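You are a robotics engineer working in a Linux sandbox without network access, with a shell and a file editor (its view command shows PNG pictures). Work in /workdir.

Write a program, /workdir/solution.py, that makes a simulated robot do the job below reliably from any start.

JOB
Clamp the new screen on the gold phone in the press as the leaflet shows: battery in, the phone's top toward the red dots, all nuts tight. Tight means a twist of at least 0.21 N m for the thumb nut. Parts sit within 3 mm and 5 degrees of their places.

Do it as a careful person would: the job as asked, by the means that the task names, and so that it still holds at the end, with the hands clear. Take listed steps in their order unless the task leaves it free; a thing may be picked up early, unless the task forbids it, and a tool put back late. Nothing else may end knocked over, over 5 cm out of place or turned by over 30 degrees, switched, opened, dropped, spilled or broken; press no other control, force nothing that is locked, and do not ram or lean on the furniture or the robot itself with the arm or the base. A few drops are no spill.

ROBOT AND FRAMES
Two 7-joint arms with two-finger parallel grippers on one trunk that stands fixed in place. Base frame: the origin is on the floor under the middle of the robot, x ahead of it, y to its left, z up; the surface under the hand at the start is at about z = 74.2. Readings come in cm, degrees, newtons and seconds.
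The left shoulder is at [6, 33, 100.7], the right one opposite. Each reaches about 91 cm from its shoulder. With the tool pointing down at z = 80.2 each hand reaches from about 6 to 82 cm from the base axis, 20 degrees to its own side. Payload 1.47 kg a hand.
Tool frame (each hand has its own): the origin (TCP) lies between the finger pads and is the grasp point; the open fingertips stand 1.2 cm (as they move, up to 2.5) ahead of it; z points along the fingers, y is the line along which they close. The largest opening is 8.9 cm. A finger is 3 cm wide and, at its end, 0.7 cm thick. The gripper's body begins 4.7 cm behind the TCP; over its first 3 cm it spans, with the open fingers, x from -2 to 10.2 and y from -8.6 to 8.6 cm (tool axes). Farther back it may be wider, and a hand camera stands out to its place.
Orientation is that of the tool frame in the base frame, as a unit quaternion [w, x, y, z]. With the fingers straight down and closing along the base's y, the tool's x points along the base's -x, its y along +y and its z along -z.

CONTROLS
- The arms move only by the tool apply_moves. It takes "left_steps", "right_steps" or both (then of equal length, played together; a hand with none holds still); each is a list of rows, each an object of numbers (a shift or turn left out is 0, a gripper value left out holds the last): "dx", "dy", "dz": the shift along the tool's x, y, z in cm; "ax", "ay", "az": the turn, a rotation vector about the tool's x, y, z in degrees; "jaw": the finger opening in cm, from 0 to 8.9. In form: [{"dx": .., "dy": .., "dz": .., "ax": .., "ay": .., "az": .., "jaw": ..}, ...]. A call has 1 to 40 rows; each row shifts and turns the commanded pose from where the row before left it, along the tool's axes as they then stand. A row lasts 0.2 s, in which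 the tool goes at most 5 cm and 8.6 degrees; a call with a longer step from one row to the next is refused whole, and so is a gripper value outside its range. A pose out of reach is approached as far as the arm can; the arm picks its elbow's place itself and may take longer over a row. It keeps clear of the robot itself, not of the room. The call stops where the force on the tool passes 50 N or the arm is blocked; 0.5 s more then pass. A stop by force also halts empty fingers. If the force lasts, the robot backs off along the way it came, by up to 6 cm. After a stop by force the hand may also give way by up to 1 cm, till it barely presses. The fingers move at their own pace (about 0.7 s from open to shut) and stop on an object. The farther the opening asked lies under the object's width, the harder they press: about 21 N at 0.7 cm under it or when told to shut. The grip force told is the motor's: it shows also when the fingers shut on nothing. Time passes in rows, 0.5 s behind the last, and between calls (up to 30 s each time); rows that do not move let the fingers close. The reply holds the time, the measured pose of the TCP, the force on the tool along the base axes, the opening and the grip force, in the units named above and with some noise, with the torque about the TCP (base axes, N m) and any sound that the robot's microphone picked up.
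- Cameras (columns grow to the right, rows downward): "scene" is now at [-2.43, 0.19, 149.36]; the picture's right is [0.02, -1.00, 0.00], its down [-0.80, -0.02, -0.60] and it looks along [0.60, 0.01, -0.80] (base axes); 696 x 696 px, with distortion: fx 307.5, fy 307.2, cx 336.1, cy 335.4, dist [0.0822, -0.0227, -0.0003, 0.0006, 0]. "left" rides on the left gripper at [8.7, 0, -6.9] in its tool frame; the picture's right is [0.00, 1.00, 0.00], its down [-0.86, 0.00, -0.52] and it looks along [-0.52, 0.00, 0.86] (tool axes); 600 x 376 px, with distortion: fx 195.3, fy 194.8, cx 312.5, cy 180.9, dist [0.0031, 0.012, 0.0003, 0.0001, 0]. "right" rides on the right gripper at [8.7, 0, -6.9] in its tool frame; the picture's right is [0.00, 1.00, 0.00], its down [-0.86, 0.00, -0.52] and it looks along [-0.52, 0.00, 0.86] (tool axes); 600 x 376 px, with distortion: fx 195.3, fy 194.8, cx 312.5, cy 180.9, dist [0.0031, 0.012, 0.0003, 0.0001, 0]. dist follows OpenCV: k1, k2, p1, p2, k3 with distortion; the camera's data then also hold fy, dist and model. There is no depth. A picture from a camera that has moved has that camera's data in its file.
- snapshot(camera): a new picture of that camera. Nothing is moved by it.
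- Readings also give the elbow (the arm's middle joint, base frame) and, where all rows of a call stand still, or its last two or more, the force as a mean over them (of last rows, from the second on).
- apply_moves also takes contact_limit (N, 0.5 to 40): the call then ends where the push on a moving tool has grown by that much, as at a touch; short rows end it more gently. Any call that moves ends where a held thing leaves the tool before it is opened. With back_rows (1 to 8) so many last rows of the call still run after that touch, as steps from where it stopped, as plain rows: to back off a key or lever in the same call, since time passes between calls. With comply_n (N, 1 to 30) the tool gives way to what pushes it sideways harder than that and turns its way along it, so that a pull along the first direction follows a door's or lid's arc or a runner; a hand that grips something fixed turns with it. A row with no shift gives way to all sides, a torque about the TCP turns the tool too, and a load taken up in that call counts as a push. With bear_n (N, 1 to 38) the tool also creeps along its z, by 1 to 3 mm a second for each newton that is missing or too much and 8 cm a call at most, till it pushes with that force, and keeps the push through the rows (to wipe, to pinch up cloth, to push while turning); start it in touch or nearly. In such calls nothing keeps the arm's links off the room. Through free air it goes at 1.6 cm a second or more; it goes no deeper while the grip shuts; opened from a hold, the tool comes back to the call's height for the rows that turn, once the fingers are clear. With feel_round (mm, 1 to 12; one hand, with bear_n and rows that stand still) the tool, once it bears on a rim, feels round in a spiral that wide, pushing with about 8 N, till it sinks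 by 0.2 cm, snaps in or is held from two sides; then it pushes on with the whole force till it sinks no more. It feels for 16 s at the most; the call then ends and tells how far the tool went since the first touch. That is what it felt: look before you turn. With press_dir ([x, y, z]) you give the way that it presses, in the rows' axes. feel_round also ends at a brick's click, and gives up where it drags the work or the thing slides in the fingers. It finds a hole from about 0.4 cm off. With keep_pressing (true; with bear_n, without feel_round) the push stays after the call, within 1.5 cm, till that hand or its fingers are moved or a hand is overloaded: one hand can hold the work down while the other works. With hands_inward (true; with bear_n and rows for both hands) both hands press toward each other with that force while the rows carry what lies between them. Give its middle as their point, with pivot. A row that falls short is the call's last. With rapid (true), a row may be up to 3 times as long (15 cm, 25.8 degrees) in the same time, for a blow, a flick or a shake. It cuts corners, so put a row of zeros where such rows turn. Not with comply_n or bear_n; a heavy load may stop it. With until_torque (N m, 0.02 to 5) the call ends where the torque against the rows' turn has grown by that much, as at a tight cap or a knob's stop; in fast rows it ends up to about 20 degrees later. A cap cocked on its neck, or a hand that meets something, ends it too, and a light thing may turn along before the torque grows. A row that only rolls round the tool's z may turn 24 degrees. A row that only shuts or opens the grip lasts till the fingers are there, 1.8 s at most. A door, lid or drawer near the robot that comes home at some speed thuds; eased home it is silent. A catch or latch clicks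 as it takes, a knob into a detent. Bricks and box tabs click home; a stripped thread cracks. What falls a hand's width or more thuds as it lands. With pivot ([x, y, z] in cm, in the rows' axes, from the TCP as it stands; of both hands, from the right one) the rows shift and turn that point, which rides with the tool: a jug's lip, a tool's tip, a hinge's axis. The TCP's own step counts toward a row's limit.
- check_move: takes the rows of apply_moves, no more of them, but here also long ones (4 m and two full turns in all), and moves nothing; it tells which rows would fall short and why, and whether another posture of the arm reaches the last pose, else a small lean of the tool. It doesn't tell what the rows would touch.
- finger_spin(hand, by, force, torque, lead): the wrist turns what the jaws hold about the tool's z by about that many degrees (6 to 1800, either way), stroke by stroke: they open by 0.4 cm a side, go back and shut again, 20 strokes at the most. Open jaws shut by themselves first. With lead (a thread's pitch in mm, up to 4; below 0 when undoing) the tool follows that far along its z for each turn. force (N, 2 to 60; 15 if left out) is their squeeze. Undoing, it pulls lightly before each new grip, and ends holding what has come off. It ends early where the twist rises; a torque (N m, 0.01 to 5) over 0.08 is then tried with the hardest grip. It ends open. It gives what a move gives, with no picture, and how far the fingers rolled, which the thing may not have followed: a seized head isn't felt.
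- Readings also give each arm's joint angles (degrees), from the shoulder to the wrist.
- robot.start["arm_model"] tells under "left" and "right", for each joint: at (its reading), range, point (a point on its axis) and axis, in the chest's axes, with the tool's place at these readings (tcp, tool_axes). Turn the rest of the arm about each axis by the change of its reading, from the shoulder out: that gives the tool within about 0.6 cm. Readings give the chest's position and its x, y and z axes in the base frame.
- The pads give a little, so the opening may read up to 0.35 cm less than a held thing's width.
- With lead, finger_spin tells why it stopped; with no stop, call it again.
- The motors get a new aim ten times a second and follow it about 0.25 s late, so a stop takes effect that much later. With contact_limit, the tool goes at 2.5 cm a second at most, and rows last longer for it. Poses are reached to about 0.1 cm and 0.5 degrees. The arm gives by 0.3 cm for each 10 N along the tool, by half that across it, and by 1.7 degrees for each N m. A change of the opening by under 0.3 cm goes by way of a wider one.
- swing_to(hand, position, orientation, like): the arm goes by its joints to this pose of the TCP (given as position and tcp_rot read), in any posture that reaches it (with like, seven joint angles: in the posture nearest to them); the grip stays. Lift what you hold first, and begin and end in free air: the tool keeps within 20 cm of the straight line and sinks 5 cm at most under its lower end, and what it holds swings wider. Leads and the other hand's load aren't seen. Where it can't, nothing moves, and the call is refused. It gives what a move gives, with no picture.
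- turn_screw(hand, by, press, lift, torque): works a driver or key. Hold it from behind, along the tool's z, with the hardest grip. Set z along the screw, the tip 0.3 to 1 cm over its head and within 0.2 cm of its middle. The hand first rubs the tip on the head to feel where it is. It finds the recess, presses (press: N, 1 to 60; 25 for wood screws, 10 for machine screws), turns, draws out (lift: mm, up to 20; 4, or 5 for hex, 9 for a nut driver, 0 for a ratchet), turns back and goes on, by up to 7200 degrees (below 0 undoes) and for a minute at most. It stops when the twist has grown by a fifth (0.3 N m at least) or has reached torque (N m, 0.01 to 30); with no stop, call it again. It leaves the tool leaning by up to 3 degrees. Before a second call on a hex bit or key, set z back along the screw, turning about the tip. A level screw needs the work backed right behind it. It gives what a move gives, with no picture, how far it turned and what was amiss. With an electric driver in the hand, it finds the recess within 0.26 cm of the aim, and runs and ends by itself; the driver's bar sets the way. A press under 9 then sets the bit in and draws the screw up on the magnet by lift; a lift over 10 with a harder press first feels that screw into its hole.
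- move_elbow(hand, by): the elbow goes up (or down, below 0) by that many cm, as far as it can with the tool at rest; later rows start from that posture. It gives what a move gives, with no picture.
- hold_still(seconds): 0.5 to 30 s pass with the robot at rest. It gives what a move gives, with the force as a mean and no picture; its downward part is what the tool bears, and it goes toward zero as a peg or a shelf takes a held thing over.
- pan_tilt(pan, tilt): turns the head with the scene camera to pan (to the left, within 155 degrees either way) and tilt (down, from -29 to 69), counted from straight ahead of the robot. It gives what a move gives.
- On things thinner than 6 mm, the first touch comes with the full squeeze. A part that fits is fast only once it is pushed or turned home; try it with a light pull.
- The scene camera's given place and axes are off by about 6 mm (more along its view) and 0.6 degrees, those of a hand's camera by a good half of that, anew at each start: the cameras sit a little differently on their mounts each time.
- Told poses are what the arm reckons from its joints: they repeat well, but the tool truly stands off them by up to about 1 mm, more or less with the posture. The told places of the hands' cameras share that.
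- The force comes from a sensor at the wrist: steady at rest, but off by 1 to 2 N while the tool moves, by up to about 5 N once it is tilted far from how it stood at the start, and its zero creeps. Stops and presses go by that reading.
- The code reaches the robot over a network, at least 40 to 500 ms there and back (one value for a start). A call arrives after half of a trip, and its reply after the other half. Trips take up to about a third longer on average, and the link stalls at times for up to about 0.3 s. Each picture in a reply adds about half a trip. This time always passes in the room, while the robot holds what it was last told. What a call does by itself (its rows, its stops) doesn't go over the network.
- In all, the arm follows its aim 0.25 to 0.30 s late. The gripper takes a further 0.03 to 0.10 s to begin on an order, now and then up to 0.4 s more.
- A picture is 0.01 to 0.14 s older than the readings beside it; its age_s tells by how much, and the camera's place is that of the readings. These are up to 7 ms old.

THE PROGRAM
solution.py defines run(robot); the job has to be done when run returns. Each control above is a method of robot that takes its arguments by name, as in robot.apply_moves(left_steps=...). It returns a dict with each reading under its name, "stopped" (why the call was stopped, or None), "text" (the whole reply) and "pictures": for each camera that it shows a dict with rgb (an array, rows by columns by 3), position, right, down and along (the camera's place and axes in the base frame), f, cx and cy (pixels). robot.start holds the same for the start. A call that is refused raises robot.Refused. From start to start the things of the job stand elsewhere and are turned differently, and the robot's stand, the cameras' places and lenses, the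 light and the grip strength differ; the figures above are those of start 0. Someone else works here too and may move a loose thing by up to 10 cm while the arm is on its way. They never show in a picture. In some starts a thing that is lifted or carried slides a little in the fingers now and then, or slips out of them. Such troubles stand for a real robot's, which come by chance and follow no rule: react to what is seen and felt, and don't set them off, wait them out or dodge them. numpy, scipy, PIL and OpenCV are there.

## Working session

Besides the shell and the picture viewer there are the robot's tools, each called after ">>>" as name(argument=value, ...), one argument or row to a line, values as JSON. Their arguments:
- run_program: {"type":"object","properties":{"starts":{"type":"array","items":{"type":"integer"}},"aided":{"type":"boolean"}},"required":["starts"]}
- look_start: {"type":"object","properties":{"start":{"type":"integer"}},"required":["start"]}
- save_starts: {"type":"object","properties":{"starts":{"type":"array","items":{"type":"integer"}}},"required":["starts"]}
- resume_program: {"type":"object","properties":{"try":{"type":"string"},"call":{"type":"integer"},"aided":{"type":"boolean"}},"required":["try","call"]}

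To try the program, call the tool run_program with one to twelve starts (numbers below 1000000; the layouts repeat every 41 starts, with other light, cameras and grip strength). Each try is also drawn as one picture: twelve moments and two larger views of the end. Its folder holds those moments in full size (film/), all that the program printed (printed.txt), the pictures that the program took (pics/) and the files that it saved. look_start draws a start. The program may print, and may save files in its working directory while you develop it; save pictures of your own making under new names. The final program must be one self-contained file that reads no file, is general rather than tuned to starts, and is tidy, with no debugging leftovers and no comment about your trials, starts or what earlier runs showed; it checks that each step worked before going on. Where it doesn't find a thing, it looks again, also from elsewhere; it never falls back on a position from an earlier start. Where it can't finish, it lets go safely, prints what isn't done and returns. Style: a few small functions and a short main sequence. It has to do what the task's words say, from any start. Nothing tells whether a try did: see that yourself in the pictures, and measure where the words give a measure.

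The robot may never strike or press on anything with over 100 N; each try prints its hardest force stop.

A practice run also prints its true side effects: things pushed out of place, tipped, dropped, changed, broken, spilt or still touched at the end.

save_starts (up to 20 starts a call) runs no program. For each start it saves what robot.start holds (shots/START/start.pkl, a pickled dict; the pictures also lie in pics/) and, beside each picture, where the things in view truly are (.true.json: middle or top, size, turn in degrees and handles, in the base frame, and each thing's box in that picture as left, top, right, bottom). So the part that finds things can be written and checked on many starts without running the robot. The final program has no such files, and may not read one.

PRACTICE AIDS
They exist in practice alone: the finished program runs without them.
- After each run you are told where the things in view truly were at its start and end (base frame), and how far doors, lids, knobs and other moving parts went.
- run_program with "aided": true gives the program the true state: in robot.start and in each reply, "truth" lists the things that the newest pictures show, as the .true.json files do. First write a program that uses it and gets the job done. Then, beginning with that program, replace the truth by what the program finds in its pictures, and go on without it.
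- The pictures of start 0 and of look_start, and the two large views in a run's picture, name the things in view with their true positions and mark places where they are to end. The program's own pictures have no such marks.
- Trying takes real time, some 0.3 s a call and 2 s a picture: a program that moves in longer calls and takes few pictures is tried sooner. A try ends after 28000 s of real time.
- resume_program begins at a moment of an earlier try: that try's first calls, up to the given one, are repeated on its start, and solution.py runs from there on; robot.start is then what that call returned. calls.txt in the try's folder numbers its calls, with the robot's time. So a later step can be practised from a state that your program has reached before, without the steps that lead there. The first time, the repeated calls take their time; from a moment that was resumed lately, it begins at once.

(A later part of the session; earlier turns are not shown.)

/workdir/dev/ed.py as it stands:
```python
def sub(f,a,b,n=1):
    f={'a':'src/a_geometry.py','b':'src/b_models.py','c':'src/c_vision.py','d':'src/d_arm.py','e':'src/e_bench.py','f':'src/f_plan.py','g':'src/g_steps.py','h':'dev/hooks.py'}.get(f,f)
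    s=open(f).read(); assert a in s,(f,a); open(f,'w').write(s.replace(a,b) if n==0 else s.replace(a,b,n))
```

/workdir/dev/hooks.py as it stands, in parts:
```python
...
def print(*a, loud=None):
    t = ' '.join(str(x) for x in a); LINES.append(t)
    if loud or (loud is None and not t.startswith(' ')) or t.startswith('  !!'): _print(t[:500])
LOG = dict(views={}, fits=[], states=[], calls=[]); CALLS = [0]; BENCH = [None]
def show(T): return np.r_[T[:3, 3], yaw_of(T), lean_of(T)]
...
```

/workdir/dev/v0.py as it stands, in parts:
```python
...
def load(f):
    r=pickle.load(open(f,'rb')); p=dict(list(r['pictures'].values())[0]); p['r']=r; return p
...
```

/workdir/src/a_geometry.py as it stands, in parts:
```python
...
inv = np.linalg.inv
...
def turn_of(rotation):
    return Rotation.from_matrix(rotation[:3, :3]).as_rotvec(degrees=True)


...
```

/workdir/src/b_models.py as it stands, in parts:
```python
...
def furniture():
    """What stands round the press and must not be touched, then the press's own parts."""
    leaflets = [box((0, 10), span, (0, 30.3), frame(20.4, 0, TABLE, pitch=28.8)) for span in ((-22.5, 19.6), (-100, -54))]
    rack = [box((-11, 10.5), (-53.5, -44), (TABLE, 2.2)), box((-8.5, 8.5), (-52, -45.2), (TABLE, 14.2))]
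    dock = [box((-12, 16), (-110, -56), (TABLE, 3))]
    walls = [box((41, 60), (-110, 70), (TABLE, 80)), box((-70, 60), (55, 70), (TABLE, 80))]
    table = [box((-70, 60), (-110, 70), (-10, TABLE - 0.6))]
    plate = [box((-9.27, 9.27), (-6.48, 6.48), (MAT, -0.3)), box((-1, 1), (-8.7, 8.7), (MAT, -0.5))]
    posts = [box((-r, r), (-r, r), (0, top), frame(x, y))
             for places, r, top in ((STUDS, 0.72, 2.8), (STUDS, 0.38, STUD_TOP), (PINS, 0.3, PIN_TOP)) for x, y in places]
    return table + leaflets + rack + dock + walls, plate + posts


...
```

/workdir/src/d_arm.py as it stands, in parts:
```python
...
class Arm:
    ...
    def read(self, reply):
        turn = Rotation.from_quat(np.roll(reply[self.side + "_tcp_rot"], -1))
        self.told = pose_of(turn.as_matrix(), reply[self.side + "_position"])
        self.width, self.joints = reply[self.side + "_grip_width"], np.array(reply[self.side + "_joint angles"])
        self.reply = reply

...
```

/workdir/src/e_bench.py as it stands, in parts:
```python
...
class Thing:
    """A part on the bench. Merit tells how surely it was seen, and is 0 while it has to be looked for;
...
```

```bash
cd /workdir && cat src/g_steps.py dev/hooks.py dev/build.py dev/t3.py dev/t4.py dev/r.py dev/ed.py
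```

```text
# ---------------------------------------------------------------- taking and placing

SEARCH = [(0, 0), (0, 0), (0.1, 0), (-0.1, 0), (0, 0.1), (0, -0.1), (0.1, 0.1), (-0.1, -0.1), (0.1, -0.1), (-0.1, 0.1)]
BATTERY_TOP, NUT_TOP, PITCH, TORQUE = 1.0, 6.55, 1.25, 0.3


def find_again(bench, views, thing, span):
    """Corrects the thing's pose by close views; raises if it no longer lies about there."""
    guesses = [thing.pose] + [pose for _, pose in detect(views[-1], thing.shape, thing.pose, (span, span), 9, 0.1)]
    pose, quality = best_fit(views, thing.shape, guesses, (0.4, 0.4, 0.15, 3, 1.5, 1.5), bench.boxes(thing))
    if quality < 0.5 or not plausible(views[0], thing.shape, pose):
        raise Trouble(f"the {thing.shape.name} is not where it was seen")
    thing.pose = pose


def take(bench, arm, thing, grip):
    """Grips the thing and lifts it a little; gives its pose in the tool's frame."""
    def over(height):
        return raised(settled(thing.pose) @ grip.start, height)

    arm.jaw(grip.opening)
    travel(bench, arm, over(HOVER))
    views = []
    for span, start, end, step, limit in ((1.5, HOVER, grip.depth + 0.5, 0.5, 5), (0.6, grip.depth + 0.4, 0, 0.2, 3)):
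        views.append(arm.look())
        find_again(bench, views, thing, span)
        arm.align(over(start), exactly=not end)
        if arm.lower((over(end)[2, 3], step), limit=limit):
            arm.move(raised(arm.aim, max(0.0, tips(grip.width) - tips(grip.opening) - 0.15)))
        if arm.pose[2, 3] > over(end + max(0.55 * grip.depth, grip.depth - 0.5))[2, 3]:
            thing.misses.append(over(0))
            raise Trouble(f"something is in the way to the {thing.shape.name}")
    arm.jaw(grip.width - 0.8)
    if not -0.5 < arm.width - grip.width < 0.25:
        thing.misses.append(over(0))
        arm.jaw(grip.opening)
        raise Trouble(f"the fingers did not get the {thing.shape.name}")
    off, arm.grip = inv(arm.pose) @ thing.pose @ grip.start, grip
    arm.move(raised(arm.aim, 2), 0.5)
    return frame(off[0, 3], 0, off[2, 3], pitch=turn_of(off)[1]) @ inv(grip.pose)


def in_hand(view, thing, held, grip):
    """The held thing's pose in the tool's frame, as the view shows it; it may have slid or swung between the pads."""
    def shifted(slide, sink, swing):
        return view.tool @ held @ frame(yaw=grip.yaw) @ frame(slide, 0, -sink, pitch=swing) @ frame(yaw=-grip.yaw)

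    spread = (0.3, 0.1, 0.1 if thing.shape.period else 0.04, 0.5, 1.5, 0.5)
    pose, quality = fit([view], thing.shape, shifted(0, 0, 0), spread, yaw=grip.yaw)
    if quality < 0.7:
        starts = itertools.product((0, 0.4, -0.4, 0.8, -0.8, 1.2, -1.2), (0, 0.3), (0, 8, -8, 16, -16, 24, -24))
        pose, quality = best_fit([view], thing.shape, itertools.starmap(shifted, starts), spread, yaw=grip.yaw)
    off = inv(view.tool) @ pose @ grip.pose
    slide, swing = (0.4, 6) if thing.shape is NUT else (1.3, 9)
    if quality < 0.5 or abs(off[0, 3]) > slide or abs(turn_of(off)[1]) > swing:
        raise Trouble(f"the {thing.shape.name} has moved in the fingers")
    return inv(view.tool) @ pose


def press_in(bench, view, blinds=()):
    """Where the view shows the press: the arm's reckoning differs a little from posture to posture."""
    blinds = [*blinds, *PRESS_PARTS[2:], *(b for thing in bench.placed for b in thing.boxes)]
    return fit([view], PRESS, np.eye(4), (0.1, 0.1, 0.05, 0.2, 0.01, 0.01), blinds, reaches=(3, 2, 1.5))[0]


def let_go(arm):
    grip, arm.grip = arm.grip, None
    arm.jaw(grip.width + 0.8)
    arm.move(raised(arm.aim, 1 + grip.depth), 0.7)


def drop_in(arm, shape, z, entry):
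    """Lowers the tool to the height z, with the part's guides beginning entry above that; tells whether it got there."""
    slack = 1.0 if shape is BATTERY else min(0.6, entry - 0.15)
    touched = arm.lower((z + entry - 0.3, 0.1), (z + 0.6, 0.4), (z - 0.1, 0.1))
    if touched and shape not in FLATS and arm.pose[2, 3] > z + entry - 0.5:
        arm.bear([{}] * 3, feel_round=4 if shape is BUFFER else 3)
        touched = arm.pose[2, 3] < z + slack or arm.lower((z - 0.1, 0.15))
        slack = entry - 0.8 if shape is BUFFER else slack
    return not touched or arm.pose[2, 3] < z + slack


def start_thread(arm, held, z):
    """Feels the nut onto the stud's tip and gives it a first turn; tells whether a light pull then meets the thread."""
    arm.lower((z - 0.8, 0.1))
    arm.bear([{}] * 3, feel_round=3)
    turn = dict(zip(("ax", "ay", "az"), (-8 * arm.pose[2, :3]).round(2).tolist()))
    arm.bear([turn] * (FIRST_TURN // 8), pivot=carry(held, (0, 0, -1.2)).round(2).tolist())
    arm.move(raised(arm.aim, 0.1))
    stopped = arm.glide(arm.between(arm.aim, raised(arm.aim, 0.6), 0.1), contact_limit=3)
    return bool(stopped) and arm.loaded


def insert(bench, arm, thing, held, seat, guides):
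    """Brings the held thing over its guides, whose top is at the given height, and into them."""
    entry = guides + thing.shape.height - seat[2, 3]
    travel(bench, arm, raised(seat, entry + 0.8) @ inv(held), thing, thing.shape.boxes(held))
    for offset in SEARCH[:None if thing.shape in FLATS else 4]:
        view = arm.look()
        held = in_hand(view, thing, held, arm.grip)
        goal = press_in(bench, view, thing.shape.boxes(view.tool @ held)) @ frame(*offset) @ seat @ inv(held)
        arm.align(raised(goal, entry + 0.4))
        z, start = goal[2, 3], arm.aim
        if start_thread(arm, held, z + entry) if thing.shape is NUT else drop_in(arm, thing.shape, z, entry):
            return
        if not arm.loaded:
            raise Trouble(f"the {thing.shape.name} has left the fingers")
        arm.move(raised(arm.aim, start[2, 3] - arm.aim[2, 3]))
        arm.move(start)
    raise Trouble(f"the {thing.shape.name} does not go in")


def put_down(bench, arm, thing, goal, held, load):
    """Sets the held thing down at about this pose, by touch."""
    tool = goal @ inv(held)
    travel(bench, arm, raised(tool, 2), thing, load)
    arm.lower((tool[2, 3] + 0.6, 0.3), (tool[2, 3] - 0.6, 0.15))
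    thing.pose = goal
    let_go(arm)


def bring(bench, thing, seat, guides):
    """One trip with the thing; tells whether that was to its seat, and not only to a handier place."""
    arm, grip, goal, direct = plan(bench, thing, seat)
    held = take(bench, arm, thing, grip)
    if direct:
        insert(bench, arm, thing, held, goal, guides)
        thing.pose = goal
        let_go(arm)
    else:
        put_down(bench, arm, thing, goal, held, thing.shape.boxes(held))
    return direct


def recover(bench, thing):
    """Puts the thing down if a hand still holds it, and looks where it has got to."""
    for arm in bench.arms:
        if arm.grip and arm.loaded:
            goal, held = next(ways_to_park(bench, arm, thing, arm.grip), thing.berth), inv(arm.grip.pose)
            put_down(bench, arm, thing, goal, held, thing.shape.boxes(frame(z=1.5) @ held))
        elif arm.grip:
            thing.pose, arm.grip = arm.pose, None
    look_for(bench, thing)


# ---------------------------------------------------------------- finishing and checking a step

def hand_over(bench, thing, opening):
    """Brings an upright hand, opened so far, over a thing in the press; the hand that is there is taken first."""
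    arm = bench.busy
    if apart(arm.pose, thing.pose) > 2 or lean_of(arm.pose) > 7:
        arm, grip = next(ways_to_take(bench, thing, level(thing.pose), [grip for grip in grips_for(thing.shape) if grip.centred], -0.7), (None, None))
        if arm is None:
            raise Trouble(f"no hand gets over the {thing.shape.name}")
        arm.jaw(opening)
        travel(bench, arm, raised(level(thing.pose) @ grip.pose, grip.depth + 2))
    arm.jaw(opening)
    return arm


def bed_in(bench, battery, seat):
    """Feels whether the battery lies on the floor of its bay, and rubs it off the brim if it does not."""
    arm, z = hand_over(bench, battery, 0), BATTERY_TOP + tips(0)
    arm.align(hand_at(*seat[:2, 3], z + 1.2, yaw_of(arm.pose)))
    for reach in (2, 4, 0):
        arm.lower((z + 0.6, 0.3), (z - 0.4, 0.1))
        bedded = arm.pose[2, 3] < z + 0.15
        if not bedded and reach:
            arm.bear([{}] * 3, feel_round=reach)
        arm.move(raised(arm.aim, z + 1.2 - arm.aim[2, 3]))
        if bedded:
            return arm.jaw(5)
    raise Trouble("the battery is not down in its bay")


def tighten(bench, nut, seat):
    """Turns the nut on this seat until it is tight; tells by how many degrees the last go turned it."""
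    opening, z = NUT.size[0] + 1.4, NUT_TOP - 0.95 + tips(NUT.size[0])
    arm = hand_over(bench, nut, opening)
    arm.align(hand_at(*seat[:2, 3], arm.pose[2, 3], yaw_of(arm.pose)))
    for _ in range(6):
        if arm.lower((z, 0.3), limit=5):
            raise Trouble("something is in the way to a thumb nut")
        arm.align(hand_at(*seat[:2, 3], z, yaw_of(arm.pose)))
        tight = "torque" in (arm.call("finger_spin", hand=arm.side, by=1800, lead=PITCH, torque=TORQUE) or "")
        turned = arm.reply["fingers rolled"]
        arm.jaw(opening)
        if tight:
            arm.move(raised(arm.aim, 2.2), 0.7)
            return turned
    raise Trouble("a thumb nut does not get tight")


def miss_of(thing, seat):
    """How far, in cm and degrees, the thing is off its seat, given that it may look the same when turned."""
    off = inv(seat) @ thing.pose
    yaw = wrap(yaw_of(off), thing.shape.period) if thing.shape.period else 0
    return off[:3, 3], np.hypot(yaw, lean_of(off))


def sits(thing, seat):
    shift, turn = miss_of(thing, seat)
    return norm(shift) < 0.3 and turn < 4


def check_seat(bench, thing, seat):
    """Looks whether the thing sits on its seat."""
    arm = bench.busy
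    arm.move(raised(arm.aim, 3), 2.5)
    view = arm.look()
    press = press_in(bench, view, thing.shape.boxes(seat))
    blinds = PRESS_PARTS[2:] + [b for other in bench.placed if other.shape is STOP for b in other.boxes]
    spread = (0.3, 0.3, 0.02 if thing.shape is BATTERY else 0.15, 2, 1, 1)
    pose, quality = fit([view], thing.shape, press @ seat, spread, blinds)
    thing.pose = inv(press) @ pose
    if quality < 0.4 or not sits(thing, seat):
        raise Trouble(f"the {thing.shape.name} does not sit right")


def fell_in(thing, seat):
    """Whether the thing already lies on its seat, or so near it that bedding it in or tightening it does the rest."""
    shift, turn = miss_of(thing, seat)
    return sits(thing, seat) or thing.shape in (BATTERY, NUT) and norm(shift[:2]) < 0.45 and turn < 12


def install(bench, shape, seat, guides):
    """Brings a loose thing of this shape to its seat."""
    if not any(thing.shape is shape for thing in bench.loose):
        bench.loose.append(Thing(shape, frame(0, 24 if shape in FLATS else -20, TRAY + shape.height), merit=0.0))
    thing = min((thing for thing in bench.loose if thing.shape is shape), key=lambda thing: apart(thing.pose, seat))
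    for _ in range(8):
        try:
            if not thing.merit:
                recover(bench, thing)
            there = sits(thing, seat)
            if fell_in(thing, seat) or bring(bench, thing, seat, guides):
                if shape is BATTERY:
                    bed_in(bench, thing, seat)
                if shape is NUT:
                    tighten(bench, thing, seat)
                if not there:
                    check_seat(bench, thing, seat)
                bench.loose.remove(thing)
                return bench.placed.append(thing)
        except Trouble as trouble:
            print("Trying again:", trouble)
            thing.merit = 0.0
    raise Trouble(f"the {shape.name} is not in place")


def steps(bench):
    """The leaflet's steps as (shape, seat, height of the top of its guides)."""
    for side in (1, -1):
        yield STOP, frame(7.45 * side, 0, STOP_TOP, 90 * side), PIN_TOP
    yield PAD, frame(z=0.5), STOP_TOP
    yield PHONE, frame(z=1.1), STOP_TOP
    phone = bench.placed[3].pose
    yield BATTERY, frame(*phone[:2, 3], BATTERY_TOP, yaw_of(phone)) @ frame(-0.48, -0.87), 1.4
    for shape, top in ((SCREEN, 1.4), (PAD, 1.9), (PLATE, 2.9)):
        yield shape, frame(z=top), STOP_TOP
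    for side in (1, -1):
        yield BAR, frame(3.8 * side, 0, 4.1, 90), STUD_TOP
    for shape, top in ((BUFFER, 5.1), (NUT, NUT_TOP)):
        for x, y in STUDS:
            yield shape, frame(x, y, top), STUD_TOP


def go_round(bench):
    """Tightens the nuts in turn until none goes any farther: each one eases the others as it presses the stack."""
    for _ in range(3):
        if max(tighten(bench, nut, frame(x, y)) for nut, (x, y) in zip(bench.placed[-4:], STUDS)) < 25:
            return


def withdraw(bench):
    """Takes both hands up and away; what one still holds, it first sets down under itself."""
    for arm in bench.arms:
        try:
            if arm.loaded:
                arm.lower((TABLE + tips(arm.width), 0.4))
                arm.jaw(arm.width + 1)
            if apart(arm.pose, arm.home) > 2:
                arm.move(raised(arm.aim, max(0.0, 12 - arm.aim[2, 3])), 2)
                travel(bench, arm, arm.home)
        except Trouble as trouble:
            print(f"The {arm.side} hand is not back:", trouble)


def run(robot):
    bench = Bench(robot)
    try:
        find_press(bench)
        for arm in bench.arms:
            calibrate(bench, arm)
        survey(bench)
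        for shape, seat, guides in steps(bench):
            install(bench, shape, seat, guides)
        go_round(bench)
    except Trouble as trouble:
        print("The job is not done:", trouble)
    withdraw(bench)


# ======================================================== DEVELOPMENT HOOKS (never in the final build)
import pickle, base64, time, sys, traceback
np.set_printoptions(precision=2, suppress=True, linewidth=170)
_print = print
LINES = []
def print(*a, loud=None):
    t = ' '.join(str(x) for x in a); LINES.append(t)
    if loud or (loud is None and not t.startswith(' ')) or t.startswith('  !!'): _print(t[:500])
LOG = dict(views={}, fits=[], states=[], calls=[]); CALLS = [0]; BENCH = [None]
def show(T): return np.r_[T[:3, 3], yaw_of(T), lean_of(T)]
def pack(bench):
    return dict(arms=[(a.origin, a.mount_error, a.gains) for a in bench.arms],
                loose=[(t.shape.name, t.pose, t.merit) for t in bench.loose],
                placed=[(t.shape.name, t.pose, t.merit) for t in bench.placed])
def unpack(bench, s):
    by = {sh.name: sh for sh in NEEDED}
    for a, (o, m, g) in zip(bench.arms, s['arms']): a.origin, a.mount_error, a.gains = o, m, g
    bench.loose = [Thing(by[n], p, m) for n, p, m in s['loose']]
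    bench.placed = [Thing(by[n], p, m) for n, p, m in s['placed']]
_call = Arm.call
def call(self, control, **kw):
    r = _call(self, control, **kw); CALLS[0] += 1
    f = [fr.name for fr in traceback.extract_stack()[:-1] if fr.name not in ('call', 'play', 'glide', 'run', 'wrapped', '_run')][-3:]
    rep = self.reply; s = self.side
    line = (f"#{CALLS[0]} t{rep['t']:.0f} {s[0]} {control if control != 'apply_moves' else ''}{'/'.join(f)} {show(self.pose)} w{self.width} g{rep[s + '_grasp_force']}"
            f" F{rep[s + '_force']} T{rep[s + '_wrist_torque']}" + (f" STOP {r}" if r else ''))
    line = line.split('; the commanded')[0].replace('the force on the tool changed by as much as was asked', 'touch').replace('stopped in ', '').replace('<module>/', '').replace('install/', '').replace('bring/', '')
    LOG['calls'].append((CALLS[0], line, rep['text'], self.pose, self.joints, rep[s + '_elbow'], s))
    print('   ', line)
    if control not in ('apply_moves', 'swing_to') or 'bear_n' in kw: print('      ', rep['text'][:700].replace('\n', ' | '))
    return r
Arm.call = call
_look = Arm.look
def look(self):
    v = _look(self); CALLS[0] += 1; v.n = CALLS[0]
    LOG['views'][v.n] = dict(side=self.side, picture={k: x for k, x in v.picture.items() if k != 'rgb'}, camera=v.camera, tool=v.tool,
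                             blinds=v.blinds, gains=self.gains, width=self.width, who=sys._getframe(1).f_code.co_name)
    return v
Arm.look = look
_fit = fit
def fit(views, shape, guess, spread, blinds=(), *a, **kw):
    pose, q = _fit(views, shape, guess, spread, blinds, *a, **kw); who = sys._getframe(1).f_code.co_name
    if who != 'spot':
        LOG['fits'].append(dict(who=who, views=[v.n for v in views], shape=shape.name, guess=guess, pose=pose, q=q, blinds=np.array(blinds, np.float32)))
        d = inv(guess) @ pose
        print(f"    fit {who} {[v.n for v in views]} {shape.name} q{q:.2f} {show(pose)[:4]} d{d[:3, 3]} {turn_of(d).round(1)}")
    return pose, q
def traced(name, after=None):
    f = globals()[name]
    def wrapped(*a, **kw):
        try: r = f(*a, **kw)
        except Trouble as e:
            print(f'  !! {name}: {e}'); raise
        if after: after(r, *a)
        return r
    globals()[name] = wrapped
def stock(r, bench, *a):
    for t in sorted(bench.loose, key=lambda t: t.shape.name): print('    stock', t.shape.name, show(t.pose)[:4], round(t.merit, 2))
traced('survey', stock)
traced('calibrate', lambda r, b, a: print('  calibrated', a.side, show(a.origin), a.mount_error[:3, 3], turn_of(a.mount_error), a.gains))
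traced('plan', lambda r, b, t, *a: print('  plan', t.shape.name, show(t.pose)[:4], r[0].side, 'yaw', r[1].yaw, 'tilt', r[1].tilt, 'open', r[1].opening, '->', show(r[2])[:4], r[3]))
traced('take', lambda r, b, a, *x: print('  took', a.width, r[:3, 3]))
traced('insert', lambda r, b, a, t, *x: print('  inserted', show(a.pose)))
_install = install
def install(bench, shape, *a):
    if len(bench.placed) > SKIP[0]:
        SKIP[0] += 1; return
    SKIP[0] += 1
    if len(bench.placed) >= UNTIL: raise Trouble('until')
    LOG['states'].append((CALLS[0], pack(bench))); pickle.dump(LOG, open('log.pkl', 'wb'))
    print(f" == step {len(bench.placed)} {shape.name} call {CALLS[0]} t {bench.left.reply['t']:.0f}/{bench.right.reply['t']:.0f} real {time.time() - T0[0]:.0f}")
    return _install(bench, shape, *a)
SKIP = [0]; T0 = [0]
_Bench = Bench
def Bench(robot):
    if RESUME: robot.start.update({k: v for k, v in RESUME['start'].items() if k not in robot.start})
    LOG['start'] = {k: robot.start[k] for k in ('arm_model', 'chest axes', 'chest position')}
    b = BENCH[0] = _Bench(robot)
    if RESUME: unpack(b, RESUME['state']); CALLS[0] = RESUME['call']
    return b
_run = run
def run(robot):
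    global find_press, calibrate, survey
    T0[0] = time.time(); SKIP[0] = 0; CALLS[0] = 0
    for k in ('fits', 'states', 'calls'): LOG[k] = []
    LOG['views'] = {}; LINES.clear()
    if RESUME:
        find_press = calibrate = lambda *a: None
        real = survey
        def survey(bench):
            global survey
            survey = real
    try:
        _run(robot)
        if EXTRA: exec(EXTRA, dict(globals(), robot=robot, bench=BENCH[0]))
    except Exception as e:
        tb = traceback.extract_tb(e.__traceback__)
        print('CRASH', repr(e), [(f.name, f.lineno) for f in tb][-6:])
    finally:
        LOG['states'].append((CALLS[0], pack(BENCH[0]))); pickle.dump(LOG, open('log.pkl', 'wb'))
        print('end call', CALLS[0], 'real', round(time.time() - T0[0])); open('log.txt', 'w').write('\n'.join(LINES) + '\n')
"""build.py [final] [resume RUN STEP] [until N] [extra FILE]"""
import sys,glob,pickle,base64
a=sys.argv[1:]
s=''.join(open(f).read().rstrip('\n')+'\n\n\n' for f in sorted(glob.glob('src/*.py'))).rstrip('\n')+'\n'
if 'final' not in a:
    r='None'
    if 'resume' in a:
        n,*kk=a[a.index('resume')+1].split('_'); d=glob.glob(f"runs/{int(n):03d}_start"+(kk[0] if kk else '*'))[0]; L=pickle.load(open(d+'/log.pkl','rb')); k=int(a[a.index('resume')+2])
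        c,st=[x for x in L['states'] if len(x[1]['placed'])==k][0]
        r=f"pickle.loads(base64.b64decode({base64.b64encode(pickle.dumps(dict(call=c,state=st,start=L['start'])))!r}))"
        print('resume',d,'call',c)
    s+=open('dev/hooks.py').read()+f"RESUME = {r}\nUNTIL = {a[a.index('until')+1] if 'until' in a else 99}\n"
    s+=f"EXTRA = {open(a[a.index('extra')+1]).read()!r}\n" if 'extra' in a else "EXTRA = None\n"
open('solution.py','w').write(s); compile(s,'solution.py','exec'); print(len(s.splitlines()),'lines')
exec(open('dev/t1.py').read())
NAMES={'end stop':STOP,'silicone pad':PAD,'open phone':PHONE,'flat battery pack':BATTERY,'new screen':SCREEN,'press plate':PLATE,'clamp bar':BAR,'rubber buffer':BUFFER,'thumb nut':NUT}
def rt(arm,a,g,body,ob):
    if not route(arm,a,g,body,ob) and not (route(arm,a,arm.home,body,ob) and route(arm,arm.home,g,body,ob)): raise Trouble('no free way')
def layout(i):
    r=Fake(i); p=r.start['pictures']['scene']
    cam=pose_of(np.column_stack([p[a] for a in ('right','down','along')]),p['position'])
    v=View(p,cam,None,[],white_balance(p['rgb']))
    P=detect(v,PRESS,frame(60,5,75.4),(12,18),20,.3)[0][1]; P=frame(*P[:3,3])
    b=Bench(r)
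    for a in b.arms: a.origin=P
    seen=[]
    for cam in ('scene','left','right'):
      for t in json.load(open(f'shots/{i}/pics/000_{cam}.true.json'))['things']:
        if t['name'] not in NAMES or t['centre'] in seen: continue
        seen.append(t['centre'])
        sh=NAMES[t['name']]; T=inv(P)@frame(*t['centre'],t['yaw']+(90 if sh in FLATS else 0))@frame(z=sh.height/2)
        if sh is STOP: T=T@frame(y=-.62)
        b.loose.append(Thing(sh,T))
    for x,y in pickle.load(open('dev/nuts.pkl','rb')).get(i,[])[:2]: b.loose.append(Thing(NUT,frame(x,y,.2)))
    return b
STEPS=[(STOP,frame(7.45*k,0,STOP_TOP,90*k),PIN_TOP) for k in (1,-1)]+[(sh,frame(z=z),STOP_TOP) for sh,z in ((PAD,.5),(PHONE,1.1),(BATTERY,1.),(SCREEN,1.4),(PAD,1.9),(PLATE,2.9))]+[(BAR,frame(3.8*k,0,4.1,90),STUD_TOP) for k in (1,-1)]+[(sh,frame(x,y,z),STUD_TOP) for sh,z in ((BUFFER,5.1),(NUT,6.55)) for x,y in STUDS]
if __name__=='__main__':
  for i in map(int,sys.argv[1:]):
    b=layout(i); out=[]; t0=time.time()
    for shape,seat,g in STEPS:
        c=[t for t in b.loose if t.shape is shape]
        if not c: continue
        th=min(c,key=lambda t:apart(t.pose,seat)); s=shape.name.split()[-1][:3]+':'
        try:
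            for k in range(3):
                arm,grip,goal,direct=plan(b,th,seat); s+=f"{arm.side[0]}{grip.tilt}"+('' if grip.opening-grip.width>1.2 else 'n')+('' if grip.centred or grip.tilt else 'o')+('' if direct else '>')
                A=level(th.pose)@grip.start; s+='' if np.allclose(grip.start,grip.pose) else 's'
                rt(arm,arm.home,raised(A,HOVER),hand_boxes(grip.opening),b.boxes())
                held=inv(grip.pose)
                rt(arm,raised(A,2),raised(goal@grip.pose,g-seat[2,3]+shape.height+.5 if direct else 1.5),hand_boxes(grip.width)+shape.boxes(held),b.boxes(th))
                th.pose=goal
                if direct: break
        except Trouble as e: s+=' !!'+str(e)+str(show(th.pose))
        b.loose.remove(th); th.pose=seat; b.placed.append(th); out.append(s)
    print(i,b.left.origin[:2,3],round(time.time()-t0),' '.join(out),flush=True)
exec(open('dev/t3.py').read().split("if __name__")[0])
def attempt(b,th,seat,entry):
    s=''
    for k in range(3):
        arm,grip,goal,direct=plan(b,th,seat); A=level(th.pose)@grip.start
        if k==0:
            g=gap(carry_boxes(A,hand_boxes(grip.opening)),b.boxes(th)); s=f"{grip.tilt}"+('' if g>.12 else '*')+('' if np.allclose(grip.start,grip.pose) else 's')
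        rt(arm,arm.home,raised(A,HOVER),hand_boxes(grip.opening),b.boxes())
        held=inv(grip.pose)
        rt(arm,raised(A,2),raised(goal@grip.pose,entry+.5 if direct else 1.5),hand_boxes(grip.width)+th.shape.boxes(held),b.boxes(th))
        th.pose=goal
        if direct: return s
if __name__=='__main__':
    sh={'buf':BUFFER,'nut':NUT,'bar':BAR,'stop':STOP}[sys.argv[1]]; px,py=map(float,sys.argv[2:4])
    b=Bench(Fake(0))
    for a in b.arms: a.origin=frame(px,py,75.4)
    seat,g=[(s,g) for k,s,g in STEPS if k is sh][0]
    ys=[-4,-12,-20,-24.5,-26,-28,-32,-38,-41.5]; print('   ',*[f'{y:>7}' for y in ys])
    rng=np.random.default_rng(1)
    for x in (30,27,24,21,18,15,10,0):
        if x+px>89: continue
        row=[]
        for y in ys:
            th=Thing(sh,frame(x,y,MAT+sh.height,rng.uniform(0,360) if sh.period else 0)); b.loose=[th]
            if gap(column(sh,th.pose),b.boxes(th))<.3: row.append('.'); continue
            try: row.append(attempt(b,th,seat,g-seat[2,3]+sh.height))
            except Trouble as e: row.append('ROUTE' if 'free way' in str(e) else 'GRIP')
        print(f'{x:3}',*[f'{r:>7}' for r in row],flush=True)
"""helpers on a run's log"""
exec(open('dev/t1.py').read())
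BY={sh.name:sh for sh in [*NEEDED,PRESS]}
class Run:
    def __init__(s,n):
        n,*k=str(n).split('_'); s.d=glob.glob(f'runs/{int(n):03d}_start'+(k[0] if k else '*'))[0]; s.L=pickle.load(open(s.d+'/log.pkl','rb')); s.fits=s.L['fits']
        s.files=sorted((f for f in glob.glob(s.d+'/pics/*.png') if not os.path.basename(f).startswith('000_')),key=lambda f:int(os.path.basename(f).split('_')[0]))
        s.files=dict(zip(sorted(s.L['views']),s.files[-len(s.L['views']):]))
    def view(s,n):
        m=s.L['views'][n]; p=dict(m['picture'],rgb=cv2.imread(s.files[n])[...,::-1].copy())
        v=View(p,m['camera'],m['tool'],m['blinds'],m['gains']); v.n=n; return v
    def calls(s,a,b):
        for c in s.L['calls']:
            if a<=c[0]<=b: print(c[1])
if __name__=='__main__' and len(sys.argv)>2 and sys.argv[0].endswith('/r.py'):
    R=Run(sys.argv[1]); what=sys.argv[2]; a=sys.argv[3:]
    if what=='calls': R.calls(int(a[0]),int(a[1]))
    if what=='pics':
        ims=[]
        for n in a:
            im=R.view(int(n)).picture['rgb'][...,::-1].copy(); cv2.putText(im,n,(4,368),0,.5,(255,0,255)); ims.append(im)
        if len(ims)<=2: ims=[cv2.resize(i,None,fx=1.5*(3-len(ims)),fy=1.5*(3-len(ims)),interpolation=cv2.INTER_CUBIC) for i in ims]
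        sheet(ims)
    if what=='fits':
        lo,hi=int(a[0]),int(a[1]); who=a[2].split(',') if len(a)>2 else None; size=int(a[3]) if len(a)>3 else 360
        sheet([ov(R.view(f['views'][-1]),[(BY[f['shape']],f['pose'])],maxw=size,text=f"{f['views'][-1]} {f['who']} {f['q']:.2f}",blinds=list(f['blinds']))
               for f in R.fits if lo<=f['views'][-1]<=hi and (not who or f['who'] in who)])
def sub(f,a,b,n=1):
    f={'a':'src/a_geometry.py','b':'src/b_models.py','c':'src/c_vision.py','d':'src/d_arm.py','e':'src/e_bench.py','f':'src/f_plan.py','g':'src/g_steps.py','h':'dev/hooks.py'}.get(f,f)
    s=open(f).read(); assert a in s,(f,a); open(f,'w').write(s.replace(a,b) if n==0 else s.replace(a,b,n))
```

```bash
cd /workdir && cat dev/t1.py; grep -n "fingers rolled" runs/018_start3/log.txt | head -3 | cut -c1-900; python - <<'E'
import pickle
s=pickle.load(open('shots/0/start.pkl','rb')); print(list(s.keys()))
E
nproc; which pyflakes flake8 pylint; python -c "import pyflakes" 
```

```text
import pickle,json,time,sys,glob,os
for f in sorted(glob.glob('src/*.py')): exec(compile(open(f).read(),f,'exec'))
np.set_printoptions(precision=2,suppress=True,linewidth=170)
C=pickle.load(open('dev/cal0.pkl','rb'))
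def fixof(h):
    c=C[h][4:]; return pose_of(Rotation.from_rotvec(c[3:]).as_matrix(),c[:3])
def V(f):
    r=pickle.load(open(f+'.pkl','rb')); h,p=list(r['pictures'].items())[0]
    O=inv(frame(*C[h][:3],np.degrees(C[h][3])))
    cam=pose_of(np.column_stack([p[a] for a in ('right','down','along')]),p['position'])
    tool=O@pose_of(Rotation.from_quat(np.roll(r[h+'_tcp_rot'],-1)).as_matrix(),r[h+'_position'])
    return View(p,O@cam@fixof(h),tool,carry_boxes(tool,hand_boxes(round(r[h+'_grip_width'],1))[:-1]),white_balance(p['rgb']))
def ov(v,items,s=4,pad=10,text=None,blinds=(),maxw=None):
    uv=[];ok=[]
    for sh,T in items:
        e=sh.edges; P=carry(T,e[:,:3]); far=((P-v.camera[:3,3])*(e[:,3:5]@T[:3,:2].T)).sum(1)>0
        P=P[e[:,7]!=np.where(far,NEAR,FAR)]
        uv.append(v.project(P)); ok.append(v.shows(P,blinds))
    uv=np.vstack(uv); ok=np.concatenate(ok); x0,y0=np.clip(uv.min(0)-pad,0,[590,366]).astype(int); x1,y1=np.clip(uv.max(0)+pad,[x0+5,y0+5],[600,376]).astype(int)
    if maxw: s=min(8,maxw/max(x1-x0,y1-y0))
    im=cv2.resize(v.picture['rgb'][y0:y1,x0:x1,::-1],None,fx=s,fy=s,interpolation=cv2.INTER_CUBIC).copy()
    for (u,w),k in zip(uv,ok): cv2.circle(im,(int((u-x0+.5)*s),int((w-y0+.5)*s)),1,(255,0,255) if k else (255,255,0),-1)
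    if text: cv2.putText(im,text,(2,12),0,.45,(0,0,0),3); cv2.putText(im,text,(2,12),0,.45,(0,255,255),1)
    return im
def sheet(ims,out='ov.png',W=1800):
    rows=[[]]
    for im in ims:
        if sum(i.shape[1] for i in rows[-1])+im.shape[1]>W: rows.append([])
        rows[-1].append(im[:,:W])
    R=[]
    for r in rows:
        if not r: continue
        H=max(i.shape[0] for i in r); c=np.zeros((H,W,3),np.uint8); x=0
        for i in r: c[:i.shape[0],x:x+i.shape[1]]=i; x+=i.shape[1]
        R.append(c)
    cv2.imwrite(out,np.vstack(R))
def show(T): return np.r_[T[:3,3],yaw_of(T),lean_of(T)]
class Fake:
    def __init__(s,i=0): s.start=pickle.load(open(f'shots/{i}/start.pkl','rb'))
['stopped', 'text', 't', 'left_position', 'left_tcp_rot', 'left_force', 'left_wrist_torque', 'left_grip_width', 'left_grasp_force', 'left_joint angles', 'left_elbow', 'right_position', 'right_tcp_rot', 'right_force', 'right_wrist_torque', 'right_grip_width', 'right_grasp_force', 'right_joint angles', 'right_elbow', 'chest position', 'chest axes', 'head pan, tilt', 'pictures', 'arm_model']
2which: no pyflakes in (/usr/local/sbin:/usr/local/bin:/usr/sbin:/usr/bin:/sbin:/bin)
which: no flake8 in (/usr/local/sbin:/usr/local/bin:/usr/sbin:/usr/bin:/sbin:/bin)
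which: no pylint in (/usr/local/sbin:/usr/local/bin:/usr/sbin:/usr/bin:/sbin:/bin)
Traceback (most recent call last):
  File "<string>", line 1, in <module>
    import pyflakes
ModuleNotFoundError: No module named 'pyflakes'
```

```bash
cd /workdir && python - <<'E'
import pickle
L=pickle.load(open('runs/018_start3/log.pkl','rb'))
for c in L['calls']:
    if 'fingers rolled' in c[2]:
        print(c[2]); break
n=0
for c in L['calls']:
    if 'finger_spin' in c[1]: print(c[1][:250]); n+=1
E
ls runs/018_start3 | head -20; tail -5 runs/018_start3/calls.txt
```

```text
t: 878.0
left_position: [55.8, 27.52, 101.27]
left_tcp_rot: [0.002, 1.0, 0.002, 0.002]
left_force: [0.2, 0.5, 0.8]
left_mean force: [0.26, 0.46, 0.94]
left_wrist_torque: [-0.08, 0.03, 0.01]
left_grip_width: 3.56
left_grasp_force: 0.0
left_joint angles: [13.1, 4.5, -7.1, 104.2, 0.7, 71.2, 6.0]
left_elbow: [13.4, 31.88, 129.49]
right_position: [61.92, -0.61, 83.39]
right_tcp_rot: [0.007, -0.258, 0.966, 0.003]
right_force: [0.8, -0.1, 0.5]
right_mean force: [0.65, -0.23, 0.57]
right_wrist_torque: [0.03, 0.12, 0.02]
right_grip_width: 4.12
right_grasp_force: 0.1
right_joint angles: [48.4, 44.7, -26.1, 79.0, 21.0, 60.3, 168.8]
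right_elbow: [23.6, -16.6, 118.21]
chest position: [0.0, 0.01, 100.69]
chest axes: [[1.0, 0.0, 0.0], [0.0, 1.0, 0.0], [0.0, 0.0, 1.0]]
head pan, tilt: [-5.7, 51.4]
fingers rolled: 970.0
strokes: 6
#399 t878 r finger_spin<genexpr>/tighten [   3.86    4.77    7.9  -150.4     0.87] w4.12 g0.1 F[0.8, -0.1, 0.5] T[0.03, 0.12, 0.02]
#403 t942 r finger_spin<genexpr>/tighten [   3.83    4.72    7.82 -140.79    0.87] w4.12 g0.1 F[0.7, 0.2, 1.0] T[-0.02, 0.1, 0.02]
#406 t969 r finger_spin<genexpr>/tighten [  3.84   4.72   8.13 -29.27   0.26] w4.16 g0.0 F[0.7, 0.1, 0.5] T[-0.01, 0.11, 0.01] STOP the twist at the wrist rose to the torque asked for
#432 t1090 r finger_spin<genexpr>/tighten [  -3.78   -4.83    7.86 -165.49    0.72] w4.12 g0.1 F[0.4, 0.1, 0.2] T[-0.01, 0.08, 0.01]
#435 t1154 r finger_spin<genexpr>/tighten [  -3.78   -4.81    7.79 -165.38    0.62] w4.12 g0.1 F[0.3, -0.2, 0.5] T[0.04, 0.05, 0.01]
#438 t1181 r finger_spin<genexpr>/tighten [ -3.83  -4.8    8.12 -61.33   0.49] w4.12 g0.0 F[0.8, -0.4, 0.6] T[0.06, 0.12, 0.02] STOP the twist at the wrist rose to the torque asked for
#478 t1348 r finger_spin<genexpr>/tighten [   3.82   -4.88    7.74 -165.38    0.87] w4.07 g0.1 F[0.4, -0.5, 1.0] T[0.09, 0.07, 0.02]
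#481 t1411 r finger_spin<genexpr>/tighten [   3.89   -4.88    7.81 -165.72    0.83] w4.12 g0.0 F[0.0, -0.6, 0.8] T[0.11, 0.01, 0.01]
#485 t1439 r finger_spin<genexpr>/tighten [  3.75  -4.85   8.02 -56.1    0.34] w4.12 g0.0 F[0.1, -0.8, 1.0] T[0.14, 0.02, 0.02] STOP the twist at the wrist rose to the torque asked for
#514 t1568 r finger_spin<genexpr>/tighten [  -3.82    4.74    7.86 -149.35    0.69] w4.12 g0.0 F[0.5, -0.3, 1.1] T[0.06, 0.08, 0.03]
#517 t1631 r finger_spin<genexpr>/tighten [  -3.76    4.78    7.89 -149.46    0.65] w4.12 g0.1 F[0.4, -0.5, 0.2] T[0.08, 0.07, 0.02]
#520 t1659 r finger_spin<genexpr>/tighten [ -3.7    4.74   8.05 -35.22   0.36] w4.16 g0.0 F[0.4, -0.4, 0.4] T[0.06, 0.06, 0.02] STOP the twist at the wrist rose to the torque asked for
#535 t1698 l finger_spinretighten/tighten [  3.91   4.68   8.04 -29.48   0.36] w4.24 g0.1 F[0.5, 0.2, 1.6] T[-0.03, 0.07, 0.02] STOP the twist at the wrist rose to the torque asked for
#546 t1734 r finger_spinretighten/tighten [ -3.83  -4.82   8.07 -33.77   0.16] w4.24 g0.0 F[0.4, -0.2, 0.3] T[0.03, 0.07, 0.03] STOP the twist at the wrist rose to the torque asked for
#558 t1764 r finger_spinretighten/tighten [ 3.79 -4.86  8.08  1.64  0.11] w4.24 g0.0 F[0.7, -0.1, 0.5] T[0.02, 0.11, 0.02] STOP the twist at the wrist rose to the torque asked for
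#572 t1803 l finger_spinretighten/tighten [ -3.79   4.75   8.06 -34.85   0.  ] w4.24 g0.0 F[0.2, 0.7, 1.2] T[-0.1, 0.04, 0.02] STOP the twist at the wrist rose to the torque asked for
calls.txt
film
film.png
log.pkl
log.txt
pics
printed.txt
solution.py
572 1802.6 s finger_spin
573 1804.2 s apply_moves
574 1806.0 s apply_moves
575 1807.2 s apply_moves
576 1811.2 s apply_moves
```

```bash
cd /workdir && cat > dev/lint.py <<'E'
"""undefined / unused global names in the final build"""
import symtable,builtins,glob,ast,re
s=''.join(open(f).read().rstrip('\n')+'\n\n\n' for f in sorted(glob.glob('src/*.py')))
t=symtable.symtable(s,'s','exec'); top={x.get_name() for x in t.get_symbols() if x.is_assigned() or x.is_imported() or x.is_namespace()}
used=set()
def walk(t):
    for x in t.get_symbols():
        if x.is_referenced() and (x.is_global() or t.get_type()=='module'):
            used.add(x.get_name())
            if x.get_name() not in top and not hasattr(builtins,x.get_name()): print('undefined',x.get_name(),'in',t.get_name())
        if t.get_type()=='function' and x.is_local() and not x.is_referenced() and x.get_name() not in('_','self','.0') and not any(x.get_name() in [y.get_name() for y in c.get_symbols()] or c.get_children() for c in t.get_children()): print('unused local',x.get_name(),'in',t.get_name())
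    for c in t.get_children(): walk(c)
walk(t); print('unused',top-used-{'run'})
for i,l in enumerate(s.splitlines()):
    if len(l)>122: print('long',i+1,len(l),l[:60])
print(len(s.splitlines()),'lines')
E
python dev/lint.py
python - <<'E'
exec(open('dev/ed.py').read())
sub('h',"loose=[(t.shape.name, t.pose, t.merit) for t in bench.loose],","loose=[(t.shape.name, t.pose, t.merit, t.berth) for t in bench.loose],")
sub('h',"    bench.loose = [Thing(by[n], p, m) for n, p, m in s['loose']]\n","    bench.loose = [Thing(by[x[0]], x[1], x[2]) for x in s['loose']]\n    for t, x in zip(bench.loose, s['loose']):\n        if len(x) > 3: t.berth = x[3]\n")
sub('h',"    if control not in ('apply_moves', 'swing_to') or 'bear_n' in kw: print('      ', rep['text'][:700].replace('\\n', ' | '))",
"    if control not in ('apply_moves', 'swing_to') or 'bear_n' in kw: print('      ', {k: v for k, v in rep.items() if not k.startswith(('left', 'right', 'chest', 'head', 'text', 'pictures', 'truth', 'stopped'))})")
sub('h',"""who = sys._getframe(1).f_code.co_name
    if who != 'spot':""","""who = [f.name for f in traceback.extract_stack()[:-1] if f.name not in ('<genexpr>', '<listcomp>', 'best_fit')][-1]
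    if who not in ('spot', 'locate') and not MANY[0]:""")
sub('h',"def traced(name, after=None):","""MANY = [0]
_best_fit = best_fit
def best_fit(views, shape, guesses, spread, blinds=(), *a, **kw):
    guesses = list(guesses); MANY[0] = 1; who = [f.name for f in traceback.extract_stack()[:-1] if f.name not in ('<genexpr>', '<listcomp>')][-1]
    try: pose, q = _best_fit(views, shape, guesses, spread, blinds, *a, **kw)
    finally: MANY[0] = 0
    LOG['fits'].append(dict(who=who, views=[v.n for v in views], shape=shape.name, guess=guesses[0], pose=pose, q=q, blinds=np.array(blinds, np.float32)))
    d = inv(guesses[0]) @ pose
    print(f"    best {who} {[v.n for v in views]} {shape.name} q{q:.2f} {show(pose)} d{d[:3, 3]} {turn_of(d).round(1)}")
    return pose, q
def traced(name, after=None):""")
sub('h',"traced('take',","traced('look_for', lambda r, b, t: print(' found', t.shape.name, show(t.pose), round(t.merit, 2), 'call', CALLS[0], loud=True))\ntraced('tighten', lambda r, *a: print('  tightened', r))\ntraced('take',")
E
(python dev/t3.py 0 1 2 3 4 5 6 7 8 9 > /tmp/a.txt 2>&1 &  python dev/t3.py 10 11 12 13 14 15 16 17 18 19 > /tmp/b.txt 2>&1; wait; cat /tmp/a.txt /tmp/b.txt)
```

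```text
unused local x in oblong
unused local y in oblong
unused local mix in oblong
unused local sign in oblong
unused local z in oblong
unused local side in oblong
unused local count in oblong
unused local x in pit
unused local y in pit
unused local length in pit
unused local width in pit
unused local shape in fit
unused local blinds in fit
unused local pose in misses
unused local tip in hand_boxes
unused local y in hand_boxes
unused local but in boxes
unused local at_height in route
unused local body in travel
unused local obstacles in travel
unused local slack in travel
unused local view in survey
unused local obstacles in free_spots
unused local reach in free_spots
unused {'depth'}
long 194 126               np.vstack([line((2.975, 2.2), (2.975, 1.5), LI
long 195 127                          line((3.45, 2.45), (3.2, 2.45), LIG
long 200 123                 [oblong(3.89, 0, 0.74, 2.42, RED, corner=0.2
long 748 128                 and all(gap(column(thing.shape, thing.pose),
long 765 128     found = [best_fit(views, shape, [pose @ lean for lean in
long 771 124     places = sorted(itertools.product((-22, 0, 20), (-32, -1
long 836 123         missed = sum(apart(tool, miss) < 1.3 and abs(wrap(ya
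long 873 123     room = [gap([box((-reach, reach), (-reach, reach), (0, 9
long 1052 150         arm, grip = next(ways_to_take(bench, thing, level(th
1203 lines
Still running in the background as job /tmp/bash_jobs.1000/f5b2a0021632 (pid 4439).
```

```bash
cat /tmp/a.txt /tmp/b.txt; ps aux --sort=-%cpu | head -5 | cut -c1-200
```

```text
0 [57.6  5. ] 234 sto:r0 sto:r0 pad: !!no grip reaches the silicone pad[-5.   14.8   0.55  2.    0.  ] pho:l0 bat:l0 scr:l0 pad:l0 pla:l0 bar:r0 bar:r0 buf:r0o buf:l0 buf:r0 buf:r0 nut:l8>r0 nut:l0 nut:r0 nut:r16>r0
1 [58.5 -0.4] 237 sto:r0 sto:r0 pad: !!no grip reaches the silicone pad[ 8.5  15.8   0.55 -3.    0.  ] pho:l0 bat:l0 scr:l0 pad:l0 pla:l0 bar:r0 bar:r0 buf:l0 buf:r0 buf:r0 buf:r-10 nut:r0o>r0 nut:r0 nut:l0
10 [60.  10.1] 235 sto:l0 sto:r0o pad: !!no grip reaches the silicone pad[ -1.    15.3    0.55 -24.     0.  ] pho:l0 bat:l0 scr:l0 pad:l0 pla:l0 bar:l0 bar:r0 buf:l0 buf:r0 buf:r0 buf:r0 nut:r0o>l0 nut:r0 nut:r0 nut:r0
11 [58.8  2.9] 225 sto:r0 sto:r0 pad: !!no grip reaches the silicone pad[-5.3  14.2   0.55  9.    0.  ] pho:l0 bat:l0 scr:l0 pad:l0 pla:l0 bar:r0 bar:r8s buf:r0 buf:r0 buf:r0 buf:r0 nut:r0 nut:r0o>r0 nut:r0 nut:r0
USER       PID %CPU %MEM    VSZ   RSS TTY      STAT START   TIME COMMAND
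root      2823  0.2  0.0      0     0 ?        I    18:05   0:14 [kdamond.0]
```

```bash
kill -- -$(cat /tmp/bash_jobs.1000/f5b2a0021632/pid); cd /workdir && sed -i 's/plate = \[box((-9.27, 9.27), (-6.48, 6.48), (MAT, -0.3))/plate = [box((-9.27, 9.27), (-6.48, 6.48), (MAT, -0.4))/' src/b_models.py && (timeout 500 python dev/t3.py 0 1 2 3 4 5 6 7 8 9 > /tmp/a.txt 2>&1 &  timeout 500 python dev/t3.py 10 11 12 13 14 15 16 17 18 19 > /tmp/b.txt 2>&1; wait; cat /tmp/a.txt /tmp/b.txt)
```

```text
0 [57.6  5. ] 4 sto:r0 sto:r0 pad:l0 pho:l0 bat:l0 scr:l0 pad:l0 pla:l0 bar:r0 bar:r0 buf:r0o buf:l0 buf:r0 buf:r0 nut:l8>r0 nut:l0 nut:r0 nut:r16>r0
1 [58.5 -0.4] 3 sto:r0 sto:r0 pad:l0 pho:l0 bat:l0 scr:l0 pad:l0 pla:l0 bar:r0 bar:r0 buf:l0 buf:r0 buf:r0 buf:r-10 nut:r0o>r0 nut:r0 nut:l0
2 [62.1  0.5] 9 sto:l0 sto:r0 pad:l0 pho:l0 bat:l0 scr:l0 pad:l0 pla:l0 bar:r8s bar:r0 buf:r0o buf:r0 buf:r0 buf:r0 nut:r0>l0 nut:r0
3 [60.3 -4.6] 3 sto:r0 sto:r0 pad:l0 pho:l0 bat:l0 scr:l0 pad:l0 pla:l0 bar:r0 bar:r8 buf:r0 buf:r0 buf:r0 buf:r16 nut:r0 nut:r0o>r0
4 [59.1  5.3] 5 sto:l0 sto:r0 pad:l0 pho:l0 bat:l0 scr:l0 pad:l0 pla:l0 bar:r0 bar:r0 buf:r8 buf:r0 buf:r0 buf:r0 nut:r0o>l0 nut:r0
5 [62.7 -0.1] 10 sto:r8 sto:r0 pad:l0 pho:l0 bat:l0 scr:l0 pad:l0 pla:l0 bar:r0 bar:r0 buf:l0 buf:r16 buf:r24>r0 buf:r0 nut:r8>l0 nut:r0 nut:r0
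6 [59.4 15.8] 239 sto: !!no grip reaches the end stop[ -8.12 -35.03   1.05 -87.     0.  ] sto:r0o pad:l0 pho:l0 bat:l0 scr:l0 pad:l0 pla:l0 bar:l0 bar:r0 buf:l0 buf:r0 buf:l0 buf:r0>l0 nut:l0 nut:r0 nut:r0>l0
7 [58.8 -0.4] 2 sto:r0 sto:r0 pad:l0 pho:l0 bat:l0 scr:l0 pad:l0 pla:l0 bar:r0 bar:r0 buf:r0 buf:l0 buf:r0 buf:r0 nut:r0 nut:r0 nut:r0
8 [63.   4.7] 9 sto:l0 sto:r0 pad:l0 pho:l0 bat:l0 scr:l0 pad:l0 pla:l0 bar:r0 bar:r8 buf:l0 buf:r0 buf:r0 buf:r0 nut:r0>l0 nut:r0 nut:r0 nut:r16>r0
9 [58.8  3.2] 3 sto:r0 sto:r32>r0 pad:l0 pho:l0 bat:l0 scr:l0 pad:l0 pla:l0 bar:r0o bar:r0 buf:l0 buf:l0 buf:r0o buf:r0 nut:r0 nut:r0 nut:r0 nut:r0
10 [60.  10.1] 6 sto:l0 sto:r0o pad:l0 pho:l0 bat:l0 scr:l0 pad:l0 pla:l0 bar:l0 bar:r0 buf:l0 buf:r0 buf:r0 buf:r0 nut:r0o>l0 nut:r0 nut:r0 nut:r0
11 [58.8  2.9] 4 sto:r0 sto:r0 pad:l0 pho:l0 bat:l0 scr:l0 pad:l0 pla:l0 bar:r0 bar:r8s buf:r0 buf:r0 buf:r0 buf:r0 nut:r0 nut:r0o>r0 nut:r0 nut:r0
12 [57.6  9.2] 5 sto:l0 sto:r0 pad:l0 pho:l0 bat:l0 scr:l0 pad:l0 pla:l0 bar:r0 bar:r8 buf:l0 buf:l0 buf:r0 buf:r40>r0 nut:l0 nut:r0 nut:r0
13 [57.6 -0.1] 3 sto:l0 sto:r0 pad:l0 pho:l0 bat:l0 scr:l0 pad:l0 pla:l0 bar:r0 bar:r16 buf:r0o buf:r0 buf:r0 buf:r0 nut:r0 nut:r0 nut:r0 nut:r0
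14 [57.3  4.7] 4 sto:l0 sto:r0 pad:l0 pho:l0 bat:l0 scr:l0 pad:l0 pla:l0 bar:l0 bar:r0 buf:l0o buf:r16 buf:r0 buf:r0 nut:r0 nut:r0 nut:r0 nut:r8>r0
15 [61.5  9.8] 7 sto:l0 sto:r16n pad:l0 pho:l0 bat:l0 scr:l0 pad:l0 pla:l0 bar:r0 bar:r0 buf:l8 buf:r0 buf:l0 buf:r0 nut:r16>l0 nut:r0 nut:r0
16 [62.7  4.7] 6 sto:l0 sto:r0 pad:l0 pho:l0 bat:l0 scr:l0 pad:l0 pla:l0 bar:l0 bar:r0 buf:l0o buf:r0 buf:r0 buf:r8 nut:r8>l0 nut:r0 nut:r0
17 [59.1  5.3] 4 sto:l0 sto:r0 pad:l0 pho:l0 bat:l0 scr:l0 pad:l0 pla:l0 bar:r0 bar:r8 buf:l0 buf:r0 buf:r0 buf:r8 nut:l0 nut:r8>r0 nut:r0 nut:r0o>r0
18 [58.5  5.3] 3 sto:l0 sto:r0 pad:l0 pho:l0 bat:l0 scr:l0 pad:l0 pla:l0 bar:r0 bar:r0 buf:r8 buf:r0 buf:l0o buf:r0 nut:l0 nut:r0 nut:r0 nut:r0o>r0
19 [58.2  3.2] 6 sto:r0 sto:r0 pad:l0 pho:l0 bat:l0 scr:l0 pad:l0 pla:l0 bar:r0 bar:r0 buf:r0 buf:r0 buf:r48>r0 buf:r0 nut:r0o>r0 nut:r0 nut:l8>r0
```

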